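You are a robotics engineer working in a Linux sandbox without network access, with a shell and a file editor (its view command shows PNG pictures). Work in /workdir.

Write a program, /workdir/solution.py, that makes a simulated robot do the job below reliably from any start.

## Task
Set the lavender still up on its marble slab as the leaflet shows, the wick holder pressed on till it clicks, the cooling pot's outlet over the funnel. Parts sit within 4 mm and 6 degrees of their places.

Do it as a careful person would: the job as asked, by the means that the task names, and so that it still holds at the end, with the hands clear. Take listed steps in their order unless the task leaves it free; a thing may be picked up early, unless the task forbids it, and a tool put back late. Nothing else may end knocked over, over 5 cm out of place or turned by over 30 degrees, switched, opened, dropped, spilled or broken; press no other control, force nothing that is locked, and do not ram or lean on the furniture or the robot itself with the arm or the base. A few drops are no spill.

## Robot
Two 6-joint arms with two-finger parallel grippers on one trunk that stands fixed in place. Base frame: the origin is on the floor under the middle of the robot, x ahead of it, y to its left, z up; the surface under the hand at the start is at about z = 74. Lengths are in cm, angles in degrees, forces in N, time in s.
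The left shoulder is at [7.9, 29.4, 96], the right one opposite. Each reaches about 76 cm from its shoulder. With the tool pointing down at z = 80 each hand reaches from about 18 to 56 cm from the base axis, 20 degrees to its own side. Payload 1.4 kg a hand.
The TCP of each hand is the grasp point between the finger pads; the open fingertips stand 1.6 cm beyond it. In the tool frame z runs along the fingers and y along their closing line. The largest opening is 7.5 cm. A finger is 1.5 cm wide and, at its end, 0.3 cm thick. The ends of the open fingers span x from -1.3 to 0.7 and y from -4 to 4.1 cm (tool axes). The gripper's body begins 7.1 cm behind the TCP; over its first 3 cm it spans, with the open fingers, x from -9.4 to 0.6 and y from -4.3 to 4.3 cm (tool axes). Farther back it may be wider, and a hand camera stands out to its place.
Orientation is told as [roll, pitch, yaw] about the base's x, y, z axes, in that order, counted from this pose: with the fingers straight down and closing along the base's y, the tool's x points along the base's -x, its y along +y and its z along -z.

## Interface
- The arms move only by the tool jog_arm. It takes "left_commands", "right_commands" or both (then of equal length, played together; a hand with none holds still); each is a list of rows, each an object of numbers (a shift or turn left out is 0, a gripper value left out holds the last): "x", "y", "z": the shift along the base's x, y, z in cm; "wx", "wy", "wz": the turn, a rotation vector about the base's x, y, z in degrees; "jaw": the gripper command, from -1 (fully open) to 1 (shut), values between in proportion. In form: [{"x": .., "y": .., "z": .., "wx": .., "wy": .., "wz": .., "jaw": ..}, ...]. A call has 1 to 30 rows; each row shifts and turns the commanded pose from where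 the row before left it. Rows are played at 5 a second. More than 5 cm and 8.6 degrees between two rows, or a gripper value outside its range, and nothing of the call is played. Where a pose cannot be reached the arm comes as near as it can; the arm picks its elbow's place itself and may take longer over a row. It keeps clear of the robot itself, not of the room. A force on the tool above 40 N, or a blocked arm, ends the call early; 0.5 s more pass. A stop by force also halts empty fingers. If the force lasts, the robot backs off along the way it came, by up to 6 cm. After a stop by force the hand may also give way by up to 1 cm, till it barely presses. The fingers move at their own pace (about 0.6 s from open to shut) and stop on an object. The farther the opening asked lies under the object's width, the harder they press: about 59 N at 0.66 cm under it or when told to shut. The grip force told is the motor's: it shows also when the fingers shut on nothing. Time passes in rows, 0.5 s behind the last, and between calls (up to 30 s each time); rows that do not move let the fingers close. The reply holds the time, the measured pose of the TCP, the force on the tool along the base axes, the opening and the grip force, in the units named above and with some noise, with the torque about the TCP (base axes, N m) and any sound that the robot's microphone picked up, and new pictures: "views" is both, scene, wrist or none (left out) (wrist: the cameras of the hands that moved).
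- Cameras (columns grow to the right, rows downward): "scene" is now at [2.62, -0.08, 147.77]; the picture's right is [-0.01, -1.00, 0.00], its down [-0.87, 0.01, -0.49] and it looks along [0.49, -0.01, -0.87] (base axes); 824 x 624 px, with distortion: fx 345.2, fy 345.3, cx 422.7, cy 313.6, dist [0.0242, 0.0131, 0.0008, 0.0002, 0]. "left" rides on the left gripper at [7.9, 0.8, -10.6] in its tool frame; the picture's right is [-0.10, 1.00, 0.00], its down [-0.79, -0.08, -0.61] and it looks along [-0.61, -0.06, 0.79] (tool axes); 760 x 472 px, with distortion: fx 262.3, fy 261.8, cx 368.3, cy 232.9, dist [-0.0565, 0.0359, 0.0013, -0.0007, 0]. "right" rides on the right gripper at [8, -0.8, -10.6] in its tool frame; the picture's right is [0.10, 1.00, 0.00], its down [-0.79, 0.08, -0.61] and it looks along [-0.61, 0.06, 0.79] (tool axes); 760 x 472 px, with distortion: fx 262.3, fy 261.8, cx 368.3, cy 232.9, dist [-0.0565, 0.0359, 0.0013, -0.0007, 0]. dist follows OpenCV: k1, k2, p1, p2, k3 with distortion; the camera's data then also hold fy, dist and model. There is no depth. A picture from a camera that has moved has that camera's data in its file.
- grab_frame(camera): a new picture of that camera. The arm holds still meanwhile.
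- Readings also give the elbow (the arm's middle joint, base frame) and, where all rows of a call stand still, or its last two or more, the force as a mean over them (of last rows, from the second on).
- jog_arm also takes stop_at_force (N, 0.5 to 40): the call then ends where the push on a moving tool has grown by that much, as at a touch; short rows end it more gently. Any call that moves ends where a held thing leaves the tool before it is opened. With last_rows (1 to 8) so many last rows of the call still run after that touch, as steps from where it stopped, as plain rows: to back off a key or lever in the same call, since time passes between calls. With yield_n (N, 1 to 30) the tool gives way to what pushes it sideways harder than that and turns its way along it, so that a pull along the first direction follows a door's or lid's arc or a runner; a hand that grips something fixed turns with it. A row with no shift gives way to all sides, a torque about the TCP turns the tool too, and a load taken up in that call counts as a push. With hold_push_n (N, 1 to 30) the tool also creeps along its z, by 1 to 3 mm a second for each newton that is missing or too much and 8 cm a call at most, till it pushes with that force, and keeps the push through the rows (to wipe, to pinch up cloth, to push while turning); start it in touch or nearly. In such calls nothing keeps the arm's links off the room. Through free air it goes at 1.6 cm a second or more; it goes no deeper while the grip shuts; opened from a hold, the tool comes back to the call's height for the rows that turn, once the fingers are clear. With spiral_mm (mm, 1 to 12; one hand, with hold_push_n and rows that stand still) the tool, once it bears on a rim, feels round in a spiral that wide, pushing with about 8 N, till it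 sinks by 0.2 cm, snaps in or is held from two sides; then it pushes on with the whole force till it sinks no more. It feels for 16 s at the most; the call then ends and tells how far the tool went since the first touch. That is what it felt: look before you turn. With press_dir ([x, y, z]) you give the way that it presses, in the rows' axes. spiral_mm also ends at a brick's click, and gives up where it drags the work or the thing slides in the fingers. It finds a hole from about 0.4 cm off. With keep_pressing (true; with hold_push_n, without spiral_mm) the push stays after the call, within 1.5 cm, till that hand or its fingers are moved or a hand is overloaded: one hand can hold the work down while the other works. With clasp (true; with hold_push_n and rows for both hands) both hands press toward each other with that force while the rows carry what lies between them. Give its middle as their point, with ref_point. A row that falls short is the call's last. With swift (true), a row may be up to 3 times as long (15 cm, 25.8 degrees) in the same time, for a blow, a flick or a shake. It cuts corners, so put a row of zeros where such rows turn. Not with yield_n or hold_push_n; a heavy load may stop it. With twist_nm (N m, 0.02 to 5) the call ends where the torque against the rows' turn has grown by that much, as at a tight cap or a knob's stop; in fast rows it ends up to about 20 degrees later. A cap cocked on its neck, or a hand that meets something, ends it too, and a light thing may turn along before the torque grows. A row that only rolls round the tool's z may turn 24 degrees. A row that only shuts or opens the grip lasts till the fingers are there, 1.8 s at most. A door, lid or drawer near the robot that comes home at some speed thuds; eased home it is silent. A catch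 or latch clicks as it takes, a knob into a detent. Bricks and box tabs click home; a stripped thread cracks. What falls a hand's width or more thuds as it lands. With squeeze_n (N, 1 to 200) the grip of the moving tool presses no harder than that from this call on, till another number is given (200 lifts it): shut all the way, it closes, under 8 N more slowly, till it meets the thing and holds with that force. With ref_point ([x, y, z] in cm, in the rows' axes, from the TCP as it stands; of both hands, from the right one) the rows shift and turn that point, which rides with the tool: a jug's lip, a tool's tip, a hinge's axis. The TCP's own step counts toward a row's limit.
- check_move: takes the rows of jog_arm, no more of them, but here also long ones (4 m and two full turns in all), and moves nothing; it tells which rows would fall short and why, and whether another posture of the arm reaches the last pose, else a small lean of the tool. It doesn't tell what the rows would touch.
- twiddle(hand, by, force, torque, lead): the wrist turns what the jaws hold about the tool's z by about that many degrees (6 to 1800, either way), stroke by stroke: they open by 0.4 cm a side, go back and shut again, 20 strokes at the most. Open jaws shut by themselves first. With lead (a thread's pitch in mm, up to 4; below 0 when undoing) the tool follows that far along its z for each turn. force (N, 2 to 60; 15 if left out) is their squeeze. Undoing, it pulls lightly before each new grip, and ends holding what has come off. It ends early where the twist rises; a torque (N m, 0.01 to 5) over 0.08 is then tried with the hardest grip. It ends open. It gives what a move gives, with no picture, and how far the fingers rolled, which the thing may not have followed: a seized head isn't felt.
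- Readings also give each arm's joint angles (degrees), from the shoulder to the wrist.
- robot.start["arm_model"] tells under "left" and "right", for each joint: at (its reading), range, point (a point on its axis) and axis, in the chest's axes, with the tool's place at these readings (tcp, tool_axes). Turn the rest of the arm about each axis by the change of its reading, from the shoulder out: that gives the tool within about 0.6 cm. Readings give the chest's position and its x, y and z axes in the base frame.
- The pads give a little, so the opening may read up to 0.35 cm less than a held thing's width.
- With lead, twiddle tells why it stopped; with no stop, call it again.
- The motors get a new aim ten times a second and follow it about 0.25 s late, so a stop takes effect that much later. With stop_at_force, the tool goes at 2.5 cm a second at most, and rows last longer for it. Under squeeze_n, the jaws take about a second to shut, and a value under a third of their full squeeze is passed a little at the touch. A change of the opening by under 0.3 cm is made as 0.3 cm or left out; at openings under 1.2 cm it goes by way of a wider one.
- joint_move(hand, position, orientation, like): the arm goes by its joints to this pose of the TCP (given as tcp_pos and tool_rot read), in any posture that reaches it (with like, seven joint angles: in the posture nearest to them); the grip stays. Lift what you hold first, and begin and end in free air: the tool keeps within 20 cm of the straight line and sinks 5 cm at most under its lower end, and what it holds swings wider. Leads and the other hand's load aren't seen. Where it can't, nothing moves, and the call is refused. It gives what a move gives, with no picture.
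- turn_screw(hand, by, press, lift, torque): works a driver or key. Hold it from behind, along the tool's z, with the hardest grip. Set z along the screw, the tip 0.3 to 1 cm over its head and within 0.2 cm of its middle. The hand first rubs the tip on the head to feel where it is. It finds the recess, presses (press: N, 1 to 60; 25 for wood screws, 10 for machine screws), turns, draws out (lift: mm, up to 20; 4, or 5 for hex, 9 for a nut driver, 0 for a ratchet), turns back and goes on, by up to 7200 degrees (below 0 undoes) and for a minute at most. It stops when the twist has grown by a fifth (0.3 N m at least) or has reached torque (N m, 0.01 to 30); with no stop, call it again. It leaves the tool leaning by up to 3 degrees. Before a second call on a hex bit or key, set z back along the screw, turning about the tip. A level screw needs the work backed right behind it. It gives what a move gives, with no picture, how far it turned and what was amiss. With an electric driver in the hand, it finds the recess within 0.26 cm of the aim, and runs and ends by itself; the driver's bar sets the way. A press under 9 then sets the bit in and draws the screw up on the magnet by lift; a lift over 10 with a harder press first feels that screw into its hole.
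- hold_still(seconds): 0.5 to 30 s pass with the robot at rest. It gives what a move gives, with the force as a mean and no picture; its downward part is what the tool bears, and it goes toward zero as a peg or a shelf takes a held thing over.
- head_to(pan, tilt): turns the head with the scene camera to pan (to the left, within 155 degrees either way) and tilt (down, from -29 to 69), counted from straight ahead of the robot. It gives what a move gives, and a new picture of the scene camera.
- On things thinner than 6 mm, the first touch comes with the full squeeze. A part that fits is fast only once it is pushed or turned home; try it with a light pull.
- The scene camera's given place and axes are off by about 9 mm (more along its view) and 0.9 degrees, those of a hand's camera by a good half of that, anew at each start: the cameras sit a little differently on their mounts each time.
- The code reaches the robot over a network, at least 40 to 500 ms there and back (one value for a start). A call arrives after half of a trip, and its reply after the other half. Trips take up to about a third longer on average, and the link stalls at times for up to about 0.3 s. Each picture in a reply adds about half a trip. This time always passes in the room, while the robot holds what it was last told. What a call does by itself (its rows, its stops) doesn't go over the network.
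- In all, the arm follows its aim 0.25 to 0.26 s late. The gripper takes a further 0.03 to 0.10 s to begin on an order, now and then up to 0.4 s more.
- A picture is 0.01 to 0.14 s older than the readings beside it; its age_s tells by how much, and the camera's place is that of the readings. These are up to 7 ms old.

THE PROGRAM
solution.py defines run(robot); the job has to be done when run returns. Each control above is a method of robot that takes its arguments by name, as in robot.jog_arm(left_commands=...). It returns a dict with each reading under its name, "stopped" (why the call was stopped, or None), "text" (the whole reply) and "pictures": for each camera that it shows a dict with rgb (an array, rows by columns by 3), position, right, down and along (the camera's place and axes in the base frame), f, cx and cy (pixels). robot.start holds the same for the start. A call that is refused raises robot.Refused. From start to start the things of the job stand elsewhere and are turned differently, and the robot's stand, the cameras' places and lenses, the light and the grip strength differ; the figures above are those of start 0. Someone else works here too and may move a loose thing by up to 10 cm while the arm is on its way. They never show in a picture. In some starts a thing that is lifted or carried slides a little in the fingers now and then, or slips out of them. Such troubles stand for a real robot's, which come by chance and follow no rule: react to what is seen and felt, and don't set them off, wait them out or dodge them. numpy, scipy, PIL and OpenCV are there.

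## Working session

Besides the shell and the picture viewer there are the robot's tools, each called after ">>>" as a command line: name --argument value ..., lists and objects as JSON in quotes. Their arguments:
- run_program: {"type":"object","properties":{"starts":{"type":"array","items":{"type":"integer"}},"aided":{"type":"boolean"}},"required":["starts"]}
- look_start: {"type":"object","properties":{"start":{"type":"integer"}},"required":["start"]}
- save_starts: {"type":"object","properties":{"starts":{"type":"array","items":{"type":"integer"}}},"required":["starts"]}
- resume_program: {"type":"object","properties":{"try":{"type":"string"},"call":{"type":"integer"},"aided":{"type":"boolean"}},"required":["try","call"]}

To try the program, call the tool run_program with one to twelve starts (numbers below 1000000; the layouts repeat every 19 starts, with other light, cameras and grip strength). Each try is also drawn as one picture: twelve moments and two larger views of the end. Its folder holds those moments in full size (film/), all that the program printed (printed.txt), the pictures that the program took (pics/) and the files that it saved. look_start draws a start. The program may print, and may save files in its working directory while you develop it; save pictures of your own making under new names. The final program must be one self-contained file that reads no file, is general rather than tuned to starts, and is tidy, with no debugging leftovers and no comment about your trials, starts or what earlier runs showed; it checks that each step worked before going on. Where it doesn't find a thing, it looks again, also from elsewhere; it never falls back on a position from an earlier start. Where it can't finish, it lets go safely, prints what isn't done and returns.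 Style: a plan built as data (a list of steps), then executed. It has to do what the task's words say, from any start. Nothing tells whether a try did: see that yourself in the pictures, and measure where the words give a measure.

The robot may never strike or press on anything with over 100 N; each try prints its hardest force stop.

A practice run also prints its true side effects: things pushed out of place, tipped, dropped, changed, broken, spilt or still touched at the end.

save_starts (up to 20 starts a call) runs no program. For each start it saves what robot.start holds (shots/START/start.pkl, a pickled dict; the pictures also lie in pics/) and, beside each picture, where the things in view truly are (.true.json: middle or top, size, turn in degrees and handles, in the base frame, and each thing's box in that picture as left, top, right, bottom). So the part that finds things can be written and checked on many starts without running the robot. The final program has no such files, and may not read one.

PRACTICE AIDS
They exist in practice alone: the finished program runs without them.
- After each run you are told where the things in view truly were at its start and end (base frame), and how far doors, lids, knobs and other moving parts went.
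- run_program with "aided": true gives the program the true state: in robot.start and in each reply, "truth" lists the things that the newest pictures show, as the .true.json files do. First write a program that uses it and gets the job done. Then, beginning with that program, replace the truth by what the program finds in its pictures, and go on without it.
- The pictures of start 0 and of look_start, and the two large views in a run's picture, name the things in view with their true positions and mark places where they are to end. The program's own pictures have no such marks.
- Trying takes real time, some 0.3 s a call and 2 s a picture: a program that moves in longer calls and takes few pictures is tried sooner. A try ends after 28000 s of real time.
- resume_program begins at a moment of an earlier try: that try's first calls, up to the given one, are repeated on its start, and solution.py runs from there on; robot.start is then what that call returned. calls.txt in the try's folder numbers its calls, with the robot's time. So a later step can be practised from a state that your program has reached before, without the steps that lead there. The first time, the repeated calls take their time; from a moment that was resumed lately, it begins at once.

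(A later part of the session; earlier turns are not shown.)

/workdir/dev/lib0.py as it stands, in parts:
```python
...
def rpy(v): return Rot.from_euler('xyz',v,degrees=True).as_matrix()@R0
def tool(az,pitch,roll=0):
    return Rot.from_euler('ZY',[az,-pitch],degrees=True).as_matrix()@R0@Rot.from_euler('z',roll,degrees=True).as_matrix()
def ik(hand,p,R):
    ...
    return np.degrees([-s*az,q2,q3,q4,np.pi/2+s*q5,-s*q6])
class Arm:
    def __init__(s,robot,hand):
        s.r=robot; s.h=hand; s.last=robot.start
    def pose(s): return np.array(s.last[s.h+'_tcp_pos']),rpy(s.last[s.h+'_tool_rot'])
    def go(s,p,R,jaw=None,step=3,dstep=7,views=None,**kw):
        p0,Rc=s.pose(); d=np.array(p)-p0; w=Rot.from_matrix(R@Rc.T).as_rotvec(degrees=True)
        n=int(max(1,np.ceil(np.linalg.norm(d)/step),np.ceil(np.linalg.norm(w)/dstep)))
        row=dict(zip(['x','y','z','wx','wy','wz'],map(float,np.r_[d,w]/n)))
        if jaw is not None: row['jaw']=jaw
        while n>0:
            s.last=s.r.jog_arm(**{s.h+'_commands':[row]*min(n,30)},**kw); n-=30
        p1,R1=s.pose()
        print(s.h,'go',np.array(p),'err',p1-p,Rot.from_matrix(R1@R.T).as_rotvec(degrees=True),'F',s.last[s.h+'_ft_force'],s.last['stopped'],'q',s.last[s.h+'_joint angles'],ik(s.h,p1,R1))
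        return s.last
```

>>> run_program --starts '[0]' --aided true

```text
start 0: the program ran to its end; ended at 36 s after 38 calls; force stops 0; side effects: none; picture: runs/003_start0/film.png
truly, at the start (base frame, cm): marble slab middle [42.3, -1.5, 75.0], turned -89.0 degrees; spirit burner middle [42.2, 45.5, 75.6], turned 84.0 degrees; iron trivet middle [46.1, 26.9, 76.9], turned 87.0 degrees; copper boiler middle [30.5, 38.3, 77.7], turned 32.0 degrees; copper column middle [34.1, 22.7, 76.8], turned 107.0 degrees; lavender sieve middle [56.4, 23.6, 77.0], turned 87.0 degrees; onion dome middle [57.9, 7.6, 77.3], turned 147.0 degrees; scent flask middle [33.2, -25.2, 76.5], turned -1.0 degrees; little funnel middle [30.2, -19.0, 75.4], turned 141.0 degrees; walnut pedestal middle [53.9, -3.6, 77.5], turned 4.0 degrees; cooling pot middle [44.4, -38.0, 77.7], turned 66.0 degrees; cooling coil middle [33.5, -42.2, 79.2], turned -99.0 degrees; swan neck pipe middle [58.8, -37.1, 79.4], turned -89.0 degrees; still thermometer middle [60.8, -22.9, 75.1], turned 95.0 degrees; wick holder middle [32.1, 12.2, 74.9], turned -21.0 degrees; pipe holder middle [56.3, -37.2, 77.2], turned -89.0 degrees
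truly, at the end (base frame, cm): marble slab middle [42.3, -1.5, 75.0], turned -89.0 degrees; spirit burner middle [42.2, 45.5, 75.6], turned 84.0 degrees; iron trivet middle [46.1, 26.9, 76.9], turned 87.0 degrees; copper boiler middle [30.5, 38.3, 77.7], turned 32.0 degrees; copper column middle [34.1, 22.7, 76.8], turned 107.0 degrees; lavender sieve middle [56.4, 23.6, 77.0], turned 87.0 degrees; onion dome middle [57.9, 7.6, 77.3], turned 147.0 degrees; scent flask middle [33.2, -25.2, 76.5], turned -1.0 degrees; little funnel middle [30.2, -19.0, 75.4], turned 141.0 degrees; walnut pedestal middle [53.9, -3.6, 77.5], turned 4.0 degrees; cooling pot middle [44.4, -38.0, 77.7], turned 66.0 degrees; cooling coil middle [33.5, -42.2, 79.2], turned -99.0 degrees; swan neck pipe middle [58.8, -37.1, 79.4], turned -89.0 degrees; still thermometer middle [60.8, -22.9, 75.1], turned 95.0 degrees; wick holder middle [32.1, 12.2, 74.9], turned -21.0 degrees; leaflet middle [76.7, -3.2, 87.3], turned -87.0 degrees
None, 'text': 'left hand would fall short: row 1 (row 1: the arm is stretched; short by 27.6 cm and 0.0 degrees; no clear posture reaches the last pose from here)', 'left hand would fall short': 'row 1 (row 1: the arm is stretched; short by 27.6 cm and 0.0 degrees; no clear posture reaches the last pose from here)', 'truth': [{'name': 'marble slab', 'centre': [42.3, -1.5, 75.0], 'size': [31.0, 13.6, 2.0], 'yaw': -89.0, 'tilt': 0, 'foot_top_z': [74.0, 76.0]}, {'name': 'spirit burner', 'centre': [42.2, 45.5, 75.6], 'size': [4.4, 4.4, 3.2], 'yaw': 84.0, 'tilt': 0, 'foot_top_z': [74.0, 77.2]}, {'name': 'iron trivet', 'centre': [46.1, 26.9, 76.9], 'size': [8.5, 8.5, 5.8], 'yaw': 87.0, 'tilt': 0, 'foot_top_z': [74.0, 79.8]}, {'name': 'copper boiler', 'centre': [30.5, 38.3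, 77.7], 'size': [10.0, 10.0, 7.4], 'yaw': 32.0, 'tilt': 0, 'foot_top_z': [74.0, 81.4]}, {'name': 'copper column', 'centre': [34.1, 22.7, 76.8], 'size': [5.8, 5.8, 5.7], 'yaw': 107.0, 'tilt': 0, 'foot_top_z': [74.0, 79.7]}, {'name': 'lavender sieve', 'centre': [56.4, 23.6, 77.0], 'size': [4.8, 4.8, 6.0], 'yaw': 87.0, 'tilt': 0, 'foot_top_z': [74.0, 80.0]}, {'name': 'onion dome', 'centre': [57.9, 7.6, 77.3], 'size': [6.9, 6.7, 6.6], 'yaw': 147.0, 'tilt': 0, 'foot_top_z': [74.0, 80.6]}, {'name': 'scent flask', 'centre': [33.2, -25.2, 76.5], 'size': [4.2, 4.2, 5.0], 'yaw': -1.0, 'tilt': 0, 'foot_top_z': [74.0, 79.0]}, {'name': 'little funnel', 'centre': [30.2, -19.0, 75.4], 'size': [3.6, 3.4, 2.9], 'yaw': 141.0, 'tilt': 0, 'foot_top_z': [74.0, 76.9]}, {'name': 'walnut pedestal', 'centre': [53.9, -3.6, 77.5], 'size': [5.6, 5.6, 7.0], 'yaw': 4.0, 'tilt': 0, 'foot_top_z': [74.0, 81.0]}, {'name': 'cooling pot', 'centre': [44.4, -38.0, 77.7], 'size': [11.0, 7.1, 7.5], 'yaw': 66.0, 'tilt': 0, 'foot_top_z': [74.0, 81.5]}, {'name': 'cooling coil', 'centre': [33.5, -42.2, 79.2], 'size': [6.0, 6.0, 10.5], 'yaw': -99.0, 'tilt': 0, 'foot_top_z': [74.0, 84.5]}, {'name': 'swan neck pipe', 'centre': [58.8, -37.1, 79.4], 'size': [15.6, 2.1, 9.5], 'yaw': -89.0, 'tilt': 0, 'foot_top_z': [74.6, 84.1]}, {'name': 'still thermometer', 'centre': [60.8, -22.9, 75.1], 'size': [3.0, 3.0, 2.3], 'yaw': 95.0, 'tilt': 0, 'foot_top_z': [74.0, 76.3]}, {'name': 'wick holder', 'centre': [32.1, 12.2, 74.9], 'size': [2.1, 2.1, 1.9], 'yaw': -21.0, 'tilt': 0, 'foot_top_z': [74.0, 75.9]}, {'name': 'leaflet', 'centre': [76.7, -3.2, 87.3], 'size': [42.0, 19.3, 26.5], 'yaw': -87.0, 'tilt': 0, 'foot_top_z': [74.0, 100.5]}], 'pictures': {}}
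```

```bash
cd /workdir/runs/003_start0; ls . pics; cut -c1-400 printed.txt; head -5 calls.txt
```

```text
.:
calls.txt
film
film.png
pics
printed.txt
solution.py

pics:
000_left.json
000_left.png
000_right.json
000_right.png
000_scene.json
000_scene.png
002_left.json
002_left.png
004_left.json
004_left.png
007_left.json
007_left.png
009_left.json
009_left.png
011_left.json
011_left.png
014_left.json
014_left.png
016_left.json
016_left.png
018_left.json
018_left.png
['Refused', '_answer', '_n', 'start']
dict_keys(['stopped', 'text', 'time', 'left_tcp_pos', 'left_tool_rot', 'left_ft_force', 'left_wrist_torque', 'left_gripper_width', 'left_grasp_force', 'left_joint angles', 'left_elbow', 'right_tcp_pos', 'right_tool_rot', 'right_ft_force', 'right_wrist_torque', 'right_gripper_width', 'right_grasp_force', 'right_joint angles', 'right_elbow', 'chest position', 'chest axes', 'head pan, tilt', 'truth',
left go [ 40  15 104] err [-1.04  0.44 -1.77] [ 0.93  4.39 -0.83] F [0.4, 1.0, -1.9] None q [26.4, 7.3, 0.0, 87.9, 61.7, 101.5, 23.0] [ 26.42   7.32  87.88  61.74 101.49  23.  ]
time: 1.7
left_tcp_pos: [38.96, 15.44, 102.23]
left_tool_rot: [1.0, -25.6, -1.3]
left_ft_force: [0.4, 1.0, -1.9]
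left_wrist_torque: [0.0, 0.08, -0.07]
left_gripper_width: 7.5
left_grasp_force: 0.0
left_joint angles: [26.4, 7.3, 0.0, 87.9, 61.7, 101.5, 23.0]
left_elbow: [10.81, 27.61, 122.21]
right_tcp_pos: [26.27, -45.82, 101.5]
right_tool_rot: [0.2, 0.8, -0.8]
right_ft_force: [0.1, 0.6, 0.6]
right_wrist_torque: [0.02, -0.02, 0.0]
right_gripper_width: 7.5
right_grasp_force: 0.0
right_joint angles: [-32.6, 5.7, 0.0, 90.7, 84.3, 90.2, -31.8]
right_elbow: [9.9, -32.51, 122.29]
left joints allow a turn about the tool's z of: [150.0, -90.0]
chest position: [0.01, 0.01, 96.0]
chest axes: [[1.0, 0.0, 0.0], [0.0, 1.0, 0.0], [0.0, 0.0, 1.0]]
head pan, tilt: [-0.6, 60.6]
dict_keys(['stopped', 'text', 'time', 'left_tcp_pos', 'left_tool_rot', 'left_ft_force', 'left_wrist_torque', 'left_gripper_width', 'left_grasp_force', 'left_joint angles', 'left_elbow', 'right_tcp_pos', 'right_tool_rot', 'right_ft_force', 'right_wrist_torque', 'right_gripper_width', 'right_grasp_force', 'right_joint angles', 'right_elbow', "left joints allow a turn about the tool's z of", 'chest p
taken
dict_keys(['stopped', 'text', 'taken', 'truth', 'pictures'])
[]
left go [ 55   0 102] err [0.1  0.31 1.53] [-1.36 -2.12  0.03] F [-5.6, 3.9, -2.9] None q [38.0, 34.3, 0.0, 62.5, 32.3, 120.4, 24.0] [ 38.07  34.31  62.38  32.35 120.51  24.  ]
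[{'name': 'leaflet', 'centre': [76.7, -3.2, 87.3], 'size': [42.0, 19.3, 26.5], 'yaw': -87.0, 'tilt': 0, 'foot_top_z': [74.0, 100.5]}]
left go [ 62  10 101] err [ 0.52 -0.33  1.85] [-0.39 -2.81  1.92] F [-1.6, 1.3, 0.7] None q [25.1, 35.3, 0.0, 65.7, 21.0, 113.2, 14.3] [ 25.07  35.35  65.69  20.99 113.12  14.31]
left go [ 62  -2 101] err [ 0.5  -0.76 -0.63] [-0.53 -0.59 -2.45] F [-4.1, 3.5, -1.1] None q [35.8, 62.3, 0.0, 20.8, 42.9, 117.6, 19.3] [ 35.77  62.51  20.46  43.08 117.7   19.3 ]
left go [ 62 -14 101] err [ 0.42 11.17 -0.46] [-0.48 -0.69 -2.27] F [-3.1, 2.8, -0.3] None q [35.9, 63.7, 0.0, 17.7, 44.6, 118.0, 19.4] [ 35.93  63.46  18.17  44.42 118.04  19.44]
left go [59 10 93] err [-0.45  0.25 -3.55] [2.61 4.55 1.82] F [5.9, -2.6, -1.5] None q [26.4, 36.5, 0.0, 89.5, 4.5, 113.8, 15.6] [ 26.33  36.48  89.54   4.47 113.73  15.63]
left go [59 -2 93] err [ 0.42 -0.54  3.55] [-2.95 -4.67 -2.39] F [-6.1, 4.5, -0.9] None q [37.7, 43.2, 0.0, 68.0, 10.5, 119.5, 20.2] [ 37.66  43.27  67.93  10.53 119.55  20.17]
left go [ 59 -14  93] err [0.43 4.45 1.58] [-1.02 -1.61 -0.41] F [-4.4, 4.0, -0.4] None q [43.5, 69.4, 0.0, 20.5, 38.7, 125.6, 26.0] [ 43.53  69.44  20.28  38.77 125.66  26.05]
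[59.4, -9.51, 94.62] [-1.9, -59.5, 1.1] 17.1
[59.4, -9.51, 94.62] [-1.9, -59.5, 1.2] 18.0
[59.41, -9.52, 94.62] [-1.9, -59.5, 1.2] 18.9
[59.38, -9.51, 94.8] [-2.0, -59.6, 1.3] [-3.8, 3.7, 0.9]
[59.31, -9.51, 94.93] [-1.8, -59.5, 1.1] [-3.4, 2.5, 1.5]
[59.32, -9.45, 94.92] [-1.6, -59.4, 0.9] [-1.7, 1.6, 1.2]
[59.3, -9.47, 94.94] [-1.6, -59.4, 0.9] [-1.4, 1.0, 0.6]
[59.18, -9.4, 94.82] [-1.0, -59.1, 0.4] [-1.6, 1.0, -0.1]
[59.16, -9.38, 94.81] [-0.9, -59.0, 0.3] [-2.2, 1.6, 0.0]
[59.08, -9.38, 94.88] [-0.8, -58.9, 0.2] [-1.4, 1.0, 0.5]
[58.9, -9.24, 93.73] [0.9, -57.9, -1.1] [4.0, -2.8, 0.8]
[58.44, -8.87, 91.45] [4.1, -55.8, -3.7] [7.1, -6.0, -0.4]
[58.42, -8.88, 91.6] [3.9, -56.0, -3.5] [6.8, -6.3, 0.0]
[58.11, -8.85, 91.45] [4.3, -55.7, -3.9] [7.3, -6.6, -0.3]
[57.96, -8.78, 91.45] [4.2, -55.7, -3.8] [7.5, -7.6, 0.0]
[57.85, -8.69, 91.55] [4.1, -55.8, -3.7] [8.6, -8.2, 0.7]
[57.86, -8.64, 91.53] [4.0, -55.9, -3.6] [8.3, -7.9, 0.3]
[57.71, -8.44, 91.57] [4.0, -55.9, -3.5] [8.0, -8.0, 0.7]
[57.66, -8.26, 91.51] [3.9, -56.0, -3.4] [7.6, -7.0, 0.9]
[57.69, -8.17, 91.61] [3.7, -56.1, -3.2] [8.2, -8.1, 0.1]
[57.67, -8.08, 91.66] [3.7, -56.2, -3.1] [7.1, -7.8, 0.0]
{'stopped': None, 'text': 'left hand would fall short: row 1 (row 1: the arm is stretched; short by 27.6 cm and 0.0 degrees; no clear posture reaches the last pose from here)', 'left hand would fall short': 'row 1 (row 1: the arm is stretched; short by 27.6 cm and 0.0 degrees; no clear posture reaches the last pose from here)', 'truth': [{'name': 'marble slab', 'centre': [42.3, -1.5, 75.0], 'size'
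1 1.7 s jog_arm
2 1.9 s grab_frame
3 4.3 s jog_arm
4 4.5 s grab_frame
5 6.3 s jog_arm
```

```bash
cd /workdir/runs/003_start0/pics; python3 -c "
from PIL import Image
W=Image.new('RGB',(1520,944))
for i,n in enumerate(['007','009','014','016']): W.paste(Image.open(n+'_left.png').rotate(180),((i%2)*760,(i//2)*472))
W.save('/workdir/pics/a.png')"
```

```text
(no output)
```

View /workdir/pics/a.png

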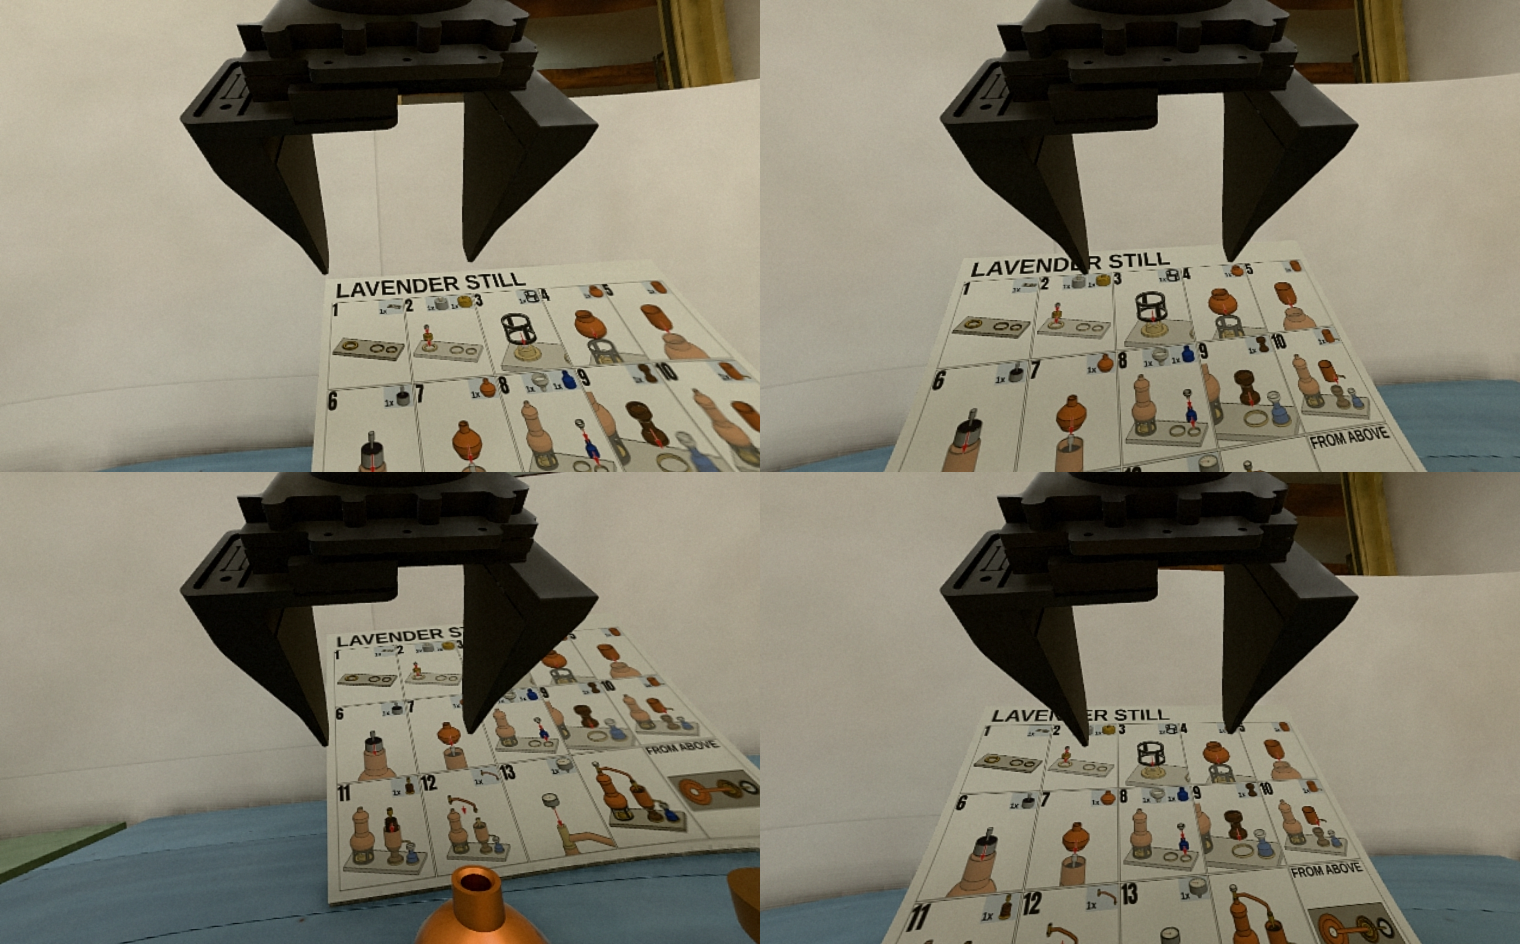

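```bash
cd /workdir/dev; python3 - <<'E'
s=open('lib0.py').read()
s=s[:s.index('class Arm')]+'''class Arm:
    def __init__(s,robot,hand):
        s.r=robot; s.h=hand; s.last=robot.start; s.cp,s.cR=s.pose(); s.verbose=True
    def pose(s): return np.array(s.last[s.h+'_tcp_pos']),rpy(s.last[s.h+'_tool_rot'])
    def go(s,p,R=None,jaw=None,step=3,dstep=7,**kw):
        if R is None: R=s.cR
        p=np.array(p,float)
        if ik(s.h,p,R) is None: print('unreachable',p); return
        d=p-s.cp; w=Rot.from_matrix(R@s.cR.T).as_rotvec(degrees=True)
        n=int(max(1,np.ceil(np.linalg.norm(d)/step),np.ceil(np.linalg.norm(w)/dstep)))
        row=dict(zip(['x','y','z','wx','wy','wz'],map(float,np.r_[d,w]/n)))
        if jaw is not None: row['jaw']=jaw
        while n>0:
            s.last=s.r.jog_arm(**{s.h+'_commands':[row]*min(n,30)},**kw); n-=30
        s.cp,s.cR=p,R
        p1,R1=s.pose()
        if s.verbose: print(s.h,'go',np.array(p),'err',p1-p,Rot.from_matrix(R1@R.T).as_rotvec(degrees=True),'F',s.last[s.h+'_ft_force'],s.last['stopped'],'dq',ik(s.h,p1,R1)-ik(s.h,p,R),'q',ik(s.h,p,R))
        return s.last
    def snap(s,cam=None):
        s.r.hold_still(seconds=0.5)
        return s.r.grab_frame(camera=cam or s.h)
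'''
open('lib0.py','w').write(s)
E
cd ..; cat > solution.py <<'E'
import sys; sys.path.insert(0,'/workdir/dev')
from lib0 import *
def run(robot):
    L=Arm(robot,'left'); Rr=Arm(robot,'right')
    Rr.go([30,-45,100],tool(0,0))
    L.go([35,20,104],tool(0,30))
    for x,z,p in ((69,101,50),(63,94,45),(59,88,35)):
      for y in (13,3):
        L.go([x,y,z],tool(-10,p)); L.snap()
    L.go([40,20,100],tool(0,30)); L.go([30,45,100],tool(0,0))
    Rr.go([35,-20,104],tool(0,30))
    for x,z,p in ((66,101,50),(61,94,45),(57,88,35)):
      for y in (-16,-6):
        Rr.go([x,y,z],tool(0,p)); Rr.snap()
E
```

```text
(no output)
```

>>> run_program --starts '[4]'

```text
start 4: the program ran to its end; ended at 60 s after 38 calls; force stops 0; side effects: none; picture: runs/004_start4/film.png
truly, at the start (base frame, cm): marble slab middle [38.6, 0.4, 75.0], turned -90.0 degrees; spirit burner middle [24.4, 23.2, 75.6], turned -155.0 degrees; iron trivet middle [38.3, 23.2, 76.9], turned 164.0 degrees; copper boiler middle [54.4, 30.8, 77.7], turned -4.0 degrees; copper column middle [62.7, 42.3, 76.8], turned -54.0 degrees; lavender sieve middle [40.1, 34.9, 77.0], turned 68.0 degrees; onion dome middle [52.4, 15.4, 77.3], turned -91.0 degrees; scent flask middle [37.3, -22.7, 76.5], turned 113.0 degrees; little funnel middle [47.7, -19.9, 75.4], turned -76.0 degrees; walnut pedestal middle [51.6, -4.6, 77.5], turned 81.0 degrees; cooling pot middle [24.3, -22.9, 77.7], turned 65.0 degrees; cooling coil middle [38.0, -36.9, 79.2], turned 173.0 degrees; swan neck pipe middle [51.5, -34.5, 79.4], turned -92.0 degrees; wick holder middle [24.3, 44.4, 74.9], turned 44.0 degrees; pipe holder middle [49.0, -34.4, 77.2], turned -92.0 degrees; leaflet middle [70.1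, -2.4, 87.3], turned -99.0 degrees
truly, at the end (base frame, cm): marble slab middle [38.6, 0.4, 75.0], turned -90.0 degrees; spirit burner middle [24.4, 23.2, 75.6], turned -155.0 degrees; iron trivet middle [38.3, 23.2, 76.9], turned 164.0 degrees; copper boiler middle [54.4, 30.8, 77.7], turned -4.0 degrees; copper column middle [62.7, 42.3, 76.8], turned -54.0 degrees; lavender sieve middle [40.1, 34.9, 77.0], turned 68.0 degrees; onion dome middle [52.4, 15.4, 77.3], turned -91.0 degrees; scent flask middle [37.3, -22.7, 76.5], turned 113.0 degrees; little funnel middle [47.7, -19.9, 75.4], turned -76.0 degrees; walnut pedestal middle [51.6, -4.6, 77.5], turned 81.0 degrees; cooling pot middle [24.3, -22.9, 77.7], turned 65.0 degrees; cooling coil middle [38.0, -36.9, 79.2], turned 173.0 degrees; swan neck pipe middle [51.5, -34.5, 79.4], turned -92.0 degrees; still thermometer middle [67.5, -34.3, 75.1], turned -65.0 degrees; wick holder middle [24.3, 44.4, 74.9], turned 44.0 degrees; leaflet middle [70.1, -2.4, 87.3], turned -99.0 degrees
3.1, 1.5, -2.7] None dq [ 0.2  -0.87  1.02 -1.22  0.36  1.51] q [-27.84  10.88  88.1   81.02  90.   -27.84]
left go [ 35.  20. 104.] err [-1.01  0.05 -1.29] [ 0.52  3.59 -2.16] F [0.3, 1.9, -2.2] None dq [-0.13  0.5   1.55  1.18 -1.81 -1.69] q [ 22.21  -8.18 100.51  59.54 100.89  19.47]
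unreachable [ 69.  13. 101.]
unreachable [ 69.   3. 101.]
left go [63. 13. 94.] err [-0.92 -0.02  0.17] [0.43 0.84 1.08] F [-7.1, 1.8, -2.2] None dq [ 0.57 -1.51  1.69  0.86  1.26  1.08] q [17.73 44.42 60.99 29.85 95.46  5.48]
left go [63.  3. 94.] err [ 0.5  -0.57  1.53] [-1.48 -2.37 -1.58] F [-7.6, 3.6, -2.2] None dq [-0.02 -1.14  0.24 -2.09 -1.28 -1.01] q [ 27.74  60.66  30.99  44.75 102.44  12.75]
left go [59. 13. 88.] err [-0.53  0.15 -2.16] [1.69 2.96 1.57] F [7.9, -2.2, -1.1] None dq [ 0.41  2.94 -1.48  2.03  1.61  1.32] q [18.71 45.2  68.54 31.57 94.98  7.15]
left go [59.  3. 88.] err [ 0.34 -0.35  1.19] [-1.5  -1.45 -1.58] F [-8.4, 4.1, -1.0] None dq [-0.21 -1.5   0.91 -1.61 -1.52 -1.13] q [ 28.84  58.58  43.93  43.96 100.68  15.62]
left go [ 40.  20. 100.] err [ 1.09 -0.63  0.33] [-0.17 -1.6  -0.2 ] F [3.9, -1.7, 2.6] None dq [ 0.6   1.32 -1.58 -1.28  0.5   0.17] q [ 18.73   0.82 101.35  49.15  99.24  16.36]
left go [ 30.  45. 100.] err [ 0.32 -0.45 -0.19] [-0.17 -1.7   1.7 ] F [-3.7, -1.9, -2.8] None dq [ 0.29 -1.07  1.43 -1.8  -0.92  2.  ] q [-27.84  10.88  88.1   81.02  90.   -27.84]
right go [ 35. -20. 104.] err [-0.56  0.14 -0.45] [0.21 2.6  2.44] F [1.6, 0.6, 1.6] None dq [-0.36  0.76 -0.31  1.55 -2.32 -1.99] q [ 22.21  -8.18 100.51  59.54 100.89  19.47]
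right go [ 66. -16. 101.] err [-0.24  0.7   1.13] [ 1.65 -0.82  0.6 ] F [-7.3, -1.8, -2.4] None dq [ 0.34 -1.01 -0.22  0.17 -1.09  0.88] q [ 15.62  49.79  38.15  43.13 101.9   10.19]
unreachable [ 66.  -6. 101.]
right go [ 61. -16.  94.] err [-0.39 -0.45 -1.86] [-0.84  3.49  0.65] F [7.3, 1.6, 1.3] None dq [-0.54  2.22 -1.26  2.47 -0.93 -0.77] q [ 16.81  37.89  71.82  26.53 101.8   12.06]
right go [61. -6. 94.] err [0.09 0.21 0.95] [ 1.19 -1.1   1.51] F [-7.8, -3.9, -2.1] None dq [-0.23 -1.6   1.46 -1.68 -1.59 -0.95] q [ 27.37  49.56  51.3   37.54 108.97  20.11]
right go [ 57. -16.  88.] err [-0.56 -0.46 -1.93] [-1.73  2.51 -1.77] F [5.5, 2.4, -0.9] None dq [ 0.18  2.22 -0.29  1.2   1.8   1.18] q [17.26 39.04 78.97 28.22 99.8  14.28]
right go [57. -6. 88.] err [0.14 0.19 0.9 ] [ 1.39 -1.09  1.59] F [-6.4, -2.5, -1.2] None dq [-0.28 -1.73  1.64 -1.83 -1.61 -1.23] q [ 28.04  49.54  60.34  38.4  105.64  23.57]
```

```bash
cd /workdir/runs/004_start4/pics; ls *.png | tr '\n' ' '; python3 -c "
from PIL import Image
import glob
fs=[f for f in sorted(glob.glob('*.png')) if not f.startswith('000')]
print(fs)
sel=[fs[i] for i in (2,3,4,5,7,8,10,11)]
W=Image.new('RGB',(1520,300*4))
for i,n in enumerate(sel): W.paste(Image.open(n).rotate(180).crop((0,172,760,472)),((i%2)*760,(i//2)*300))
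W.save('/workdir/pics/a.png')"
```

```text
000_left.png 000_right.png 000_scene.png 005_left.png 007_left.png 011_left.png 015_left.png 018_left.png 022_left.png 030_right.png 033_right.png 037_right.png 040_right.png 044_right.png 048_right.png ['005_left.png', '007_left.png', '011_left.png', '015_left.png', '018_left.png', '022_left.png', '030_right.png', '033_right.png', '037_right.png', '040_right.png', '044_right.png', '048_right.png']
```

View /workdir/pics/a.png

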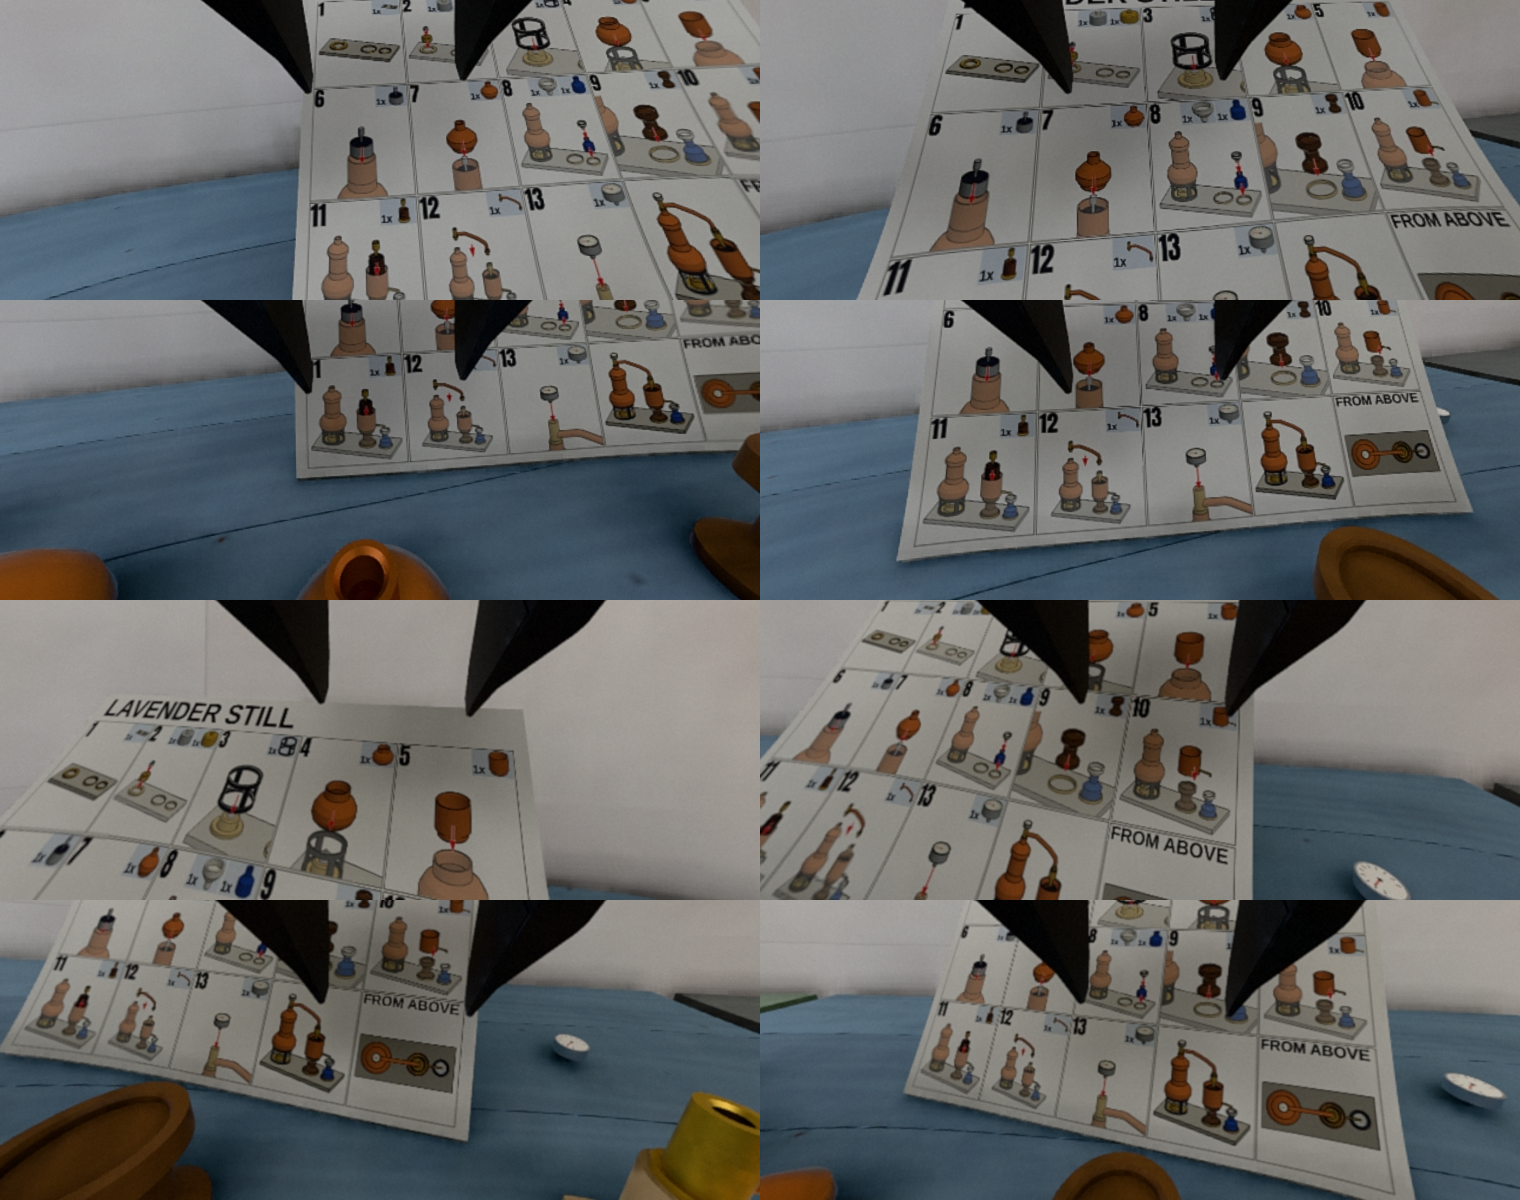

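```bash
cd /workdir/runs/004_start4/pics; python3 -c "
from PIL import Image
import numpy as np
def c(n,box,s):
    im=Image.open(n).rotate(180).crop(box); a=np.array(im).astype(float); a=np.clip(a*230/np.percentile(a,90),0,255).astype('uint8')
    return Image.fromarray(a).resize((im.width*s,im.height*s),Image.LANCZOS)
W=Image.new('RGB',(1500,1060))
W.paste(c('048_right.png',(380,290,630,450),4),(0,0))
W.paste(c('022_left.png',(280,280,400,410),4),(1010,0))
W.paste(c('../../003_start0/pics/007_left.png',(325,290,560,380),4),(0,660))
W.paste(c('015_left.png',(385,270,520,400),4),(960,530))
W.save('/workdir/pics/a.png')"
cd /workdir; cat > solution.py <<'E'
import sys; sys.path.insert(0,'/workdir/dev')
from lib0 import *
def run(robot):
    L=Arm(robot,'left'); Rr=Arm(robot,'right'); L.verbose=Rr.verbose=False
    T={t['name']:t for t in robot.start['truth']}
    log=[]
    def visit(A,names):
        for n in names:
            t=T[n]; c=np.array(t['centre']); top=t['foot_top_z'][1]
            sh=np.array([6,30 if A.h=='left' else -30]); d=c[:2]-sh; az=np.degrees(np.arctan2(d[1],d[0])); u=np.r_[d/np.linalg.norm(d),0]
            for pitch,off,roll in ((0,0,0),(0,-4,0),(20,-3,0),(0,-1,70),(0,-1,-70)):
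                R=tool(az,pitch,roll)
                p=np.r_[c[:2],top+4.0]-off*R[:,0]*[1,1,0]*-1
                p=np.r_[c[:2],top+4.0]-off*R[:,0]*np.array([1,1,0])
                if ik(A.h,p,R) is None: continue
                q=ik(A.h,p,R)
                if abs(q[5])>110 or q[3]>86: continue
                if np.linalg.norm((p-A.cp)[:2])>7:
                    A.go(np.r_[A.cp[:2],93]); A.go(np.r_[p[:2],93],R)
                A.go(p,R); r=A.snap(); print(n,pitch,off,roll,robot._n if 0 else '')
                log.append((n,A.h,r['pictures'][A.h],A.last))
        A.go(np.r_[A.cp[:2],95])
    Rr.go([30,-45,100],tool(0,0))
    visit(L,['spirit burner','iron trivet','copper boiler','lavender sieve','copper column','onion dome','wick holder'])
    L.go([30,45,100],tool(0,0))
    visit(Rr,['scent flask','little funnel','walnut pedestal','cooling pot','cooling coil','still thermometer','swan neck pipe','marble slab'])
    pickle.dump((T,log),open('log.pkl','wb'))
E
```

```text
(no output)
```

View /workdir/pics/a.png

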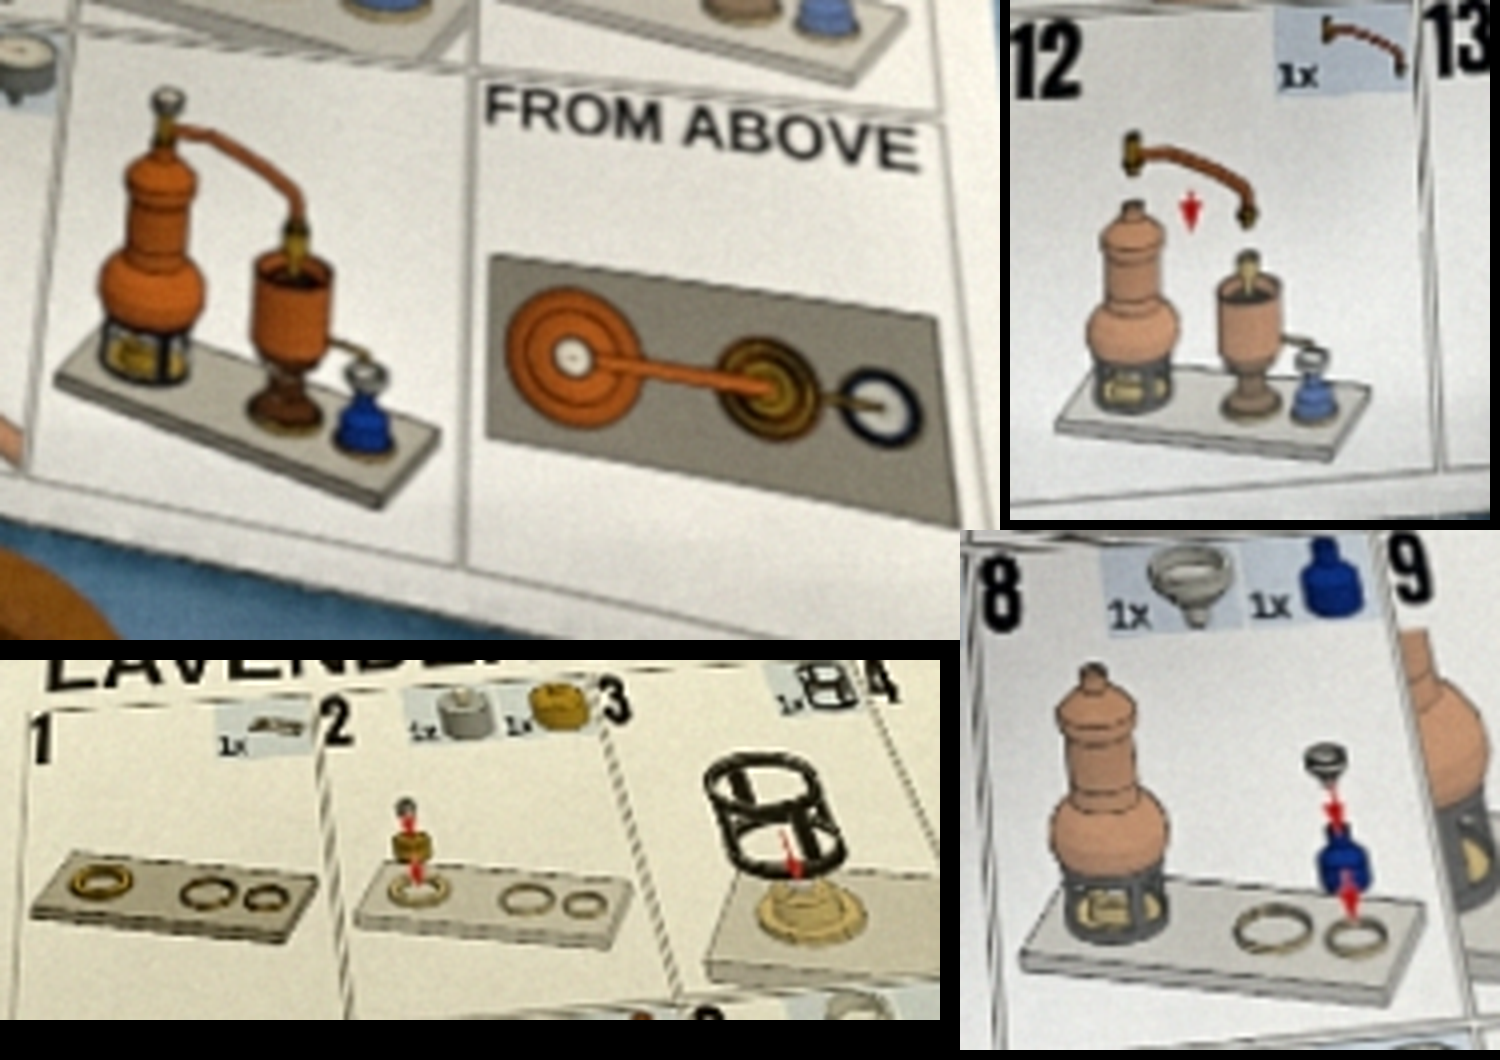

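```bash
cd /workdir; sed -i "s/; print(n,pitch,off,roll,robot._n if 0 else '')//" solution.py; grep -n "snap" solution.py
```

```text
20:                A.go(p,R); r=A.snap()
```

>>> run_program --starts '[0]' --aided true

```text
start 0: the program ran to its end; ended at 278 s after 203 calls; force stops 0; side effects: none; picture: runs/005_start0/film.png
truly, at the start (base frame, cm): marble slab middle [42.3, -1.5, 75.0], turned -89.0 degrees; spirit burner middle [42.2, 45.5, 75.6], turned 84.0 degrees; iron trivet middle [46.1, 26.9, 76.9], turned 87.0 degrees; copper boiler middle [30.5, 38.3, 77.7], turned 32.0 degrees; copper column middle [34.1, 22.7, 76.8], turned 107.0 degrees; lavender sieve middle [56.4, 23.6, 77.0], turned 87.0 degrees; onion dome middle [57.9, 7.6, 77.3], turned 147.0 degrees; scent flask middle [33.2, -25.2, 76.5], turned -1.0 degrees; little funnel middle [30.2, -19.0, 75.4], turned 141.0 degrees; walnut pedestal middle [53.9, -3.6, 77.5], turned 4.0 degrees; cooling pot middle [44.4, -38.0, 77.7], turned 66.0 degrees; cooling coil middle [33.5, -42.2, 79.2], turned -99.0 degrees; swan neck pipe middle [58.8, -37.1, 79.4], turned -89.0 degrees; still thermometer middle [60.8, -22.9, 75.1], turned 95.0 degrees; wick holder middle [32.1, 12.2, 74.9], turned -21.0 degrees; pipe holder middle [56.3, -37.2, 77.2], turned -89.0 degrees
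truly, at the end (base frame, cm): marble slab middle [42.3, -1.5, 75.0], turned -89.0 degrees; spirit burner middle [42.2, 45.5, 75.6], turned 84.0 degrees; iron trivet middle [46.1, 26.9, 76.9], turned 87.0 degrees; copper boiler middle [30.5, 38.3, 77.7], turned 32.0 degrees; copper column middle [36.8, 19.8, 76.8], turned 144.0 degrees; lavender sieve middle [56.4, 23.6, 77.0], turned 87.0 degrees; onion dome middle [57.9, 7.6, 77.3], turned 147.0 degrees; scent flask middle [33.2, -25.2, 76.5], turned -1.0 degrees; little funnel middle [30.2, -19.0, 75.4], turned 141.0 degrees; walnut pedestal middle [53.9, -3.6, 77.5], turned 4.0 degrees; cooling pot middle [44.4, -38.0, 77.7], turned 66.0 degrees; cooling coil middle [33.5, -42.2, 79.2], turned -99.0 degrees; swan neck pipe middle [58.8, -37.1, 79.4], turned -89.0 degrees; still thermometer middle [60.8, -22.9, 75.1], turned 95.0 degrees; wick holder middle [32.1, 12.2, 74.9], turned -21.0 degrees; leaflet middle [76.7, -3.2, 87.3], turned -87.0 degrees
unreachable [52.43 24.1  93.  ]
unreachable [55.94 22.71 93.  ]
unreachable [55.31  8.72 93.  ]
unreachable [55.31  8.72 93.  ]
unreachable [42.3 -1.5 93. ]
```

```bash
cd /workdir; ls runs/005_start0; cat > dev/v1.py <<'E'
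import pickle,sys,numpy as np,cv2
T,log=pickle.load(open('/workdir/runs/005_start0/log.pkl','rb'))
def proj(pic,P):
    R=np.array([pic['right'],pic['down'],pic['along']]); K=np.array([[pic['f'],0,pic['cx']],[0,pic['fy'],pic['cy']],[0,0,1]])
    X=(np.atleast_2d(P)-pic['position'])@R.T
    return cv2.projectPoints(X,np.zeros(3),np.zeros(3),K,pic['dist'])[0].reshape(-1,2),X[:,2]
names=sys.argv[1].split(',')
rows=[]
for n in names:
    row=[]
    for m,h,pic,last in log:
        if n not in m: continue
        t=T[m]; uv,z=proj(pic,t['centre']); r=int(max(t['size'])*0.62*262/z[0]+22)
        im=cv2.getRectSubPix(pic['rgb'],(2*r,2*r),tuple(map(float,uv[0])))
        im=cv2.resize(im,(380,380),interpolation=cv2.INTER_CUBIC)[::-1,::-1]
        row.append((255*(im/255.)**0.7).astype('uint8'))
    row=(row+[np.zeros((380,380,3),'uint8')]*4)[:4]
    rows.append(np.hstack(row))
cv2.imwrite(sys.argv[2],np.vstack(rows)[...,::-1])
E
python3 dev/v1.py burner,wick,trivet,boiler pics/a.png; python3 dev/v1.py column,sieve,dome,flask pics/b.png; python3 dev/v1.py funnel,pedestal,pot,coil pics/c.png;python3 dev/v1.py thermo,swan,slab pics/d.png
```

```text
calls.txt
film
film.png
log.pkl
pics
printed.txt
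solution.py
```

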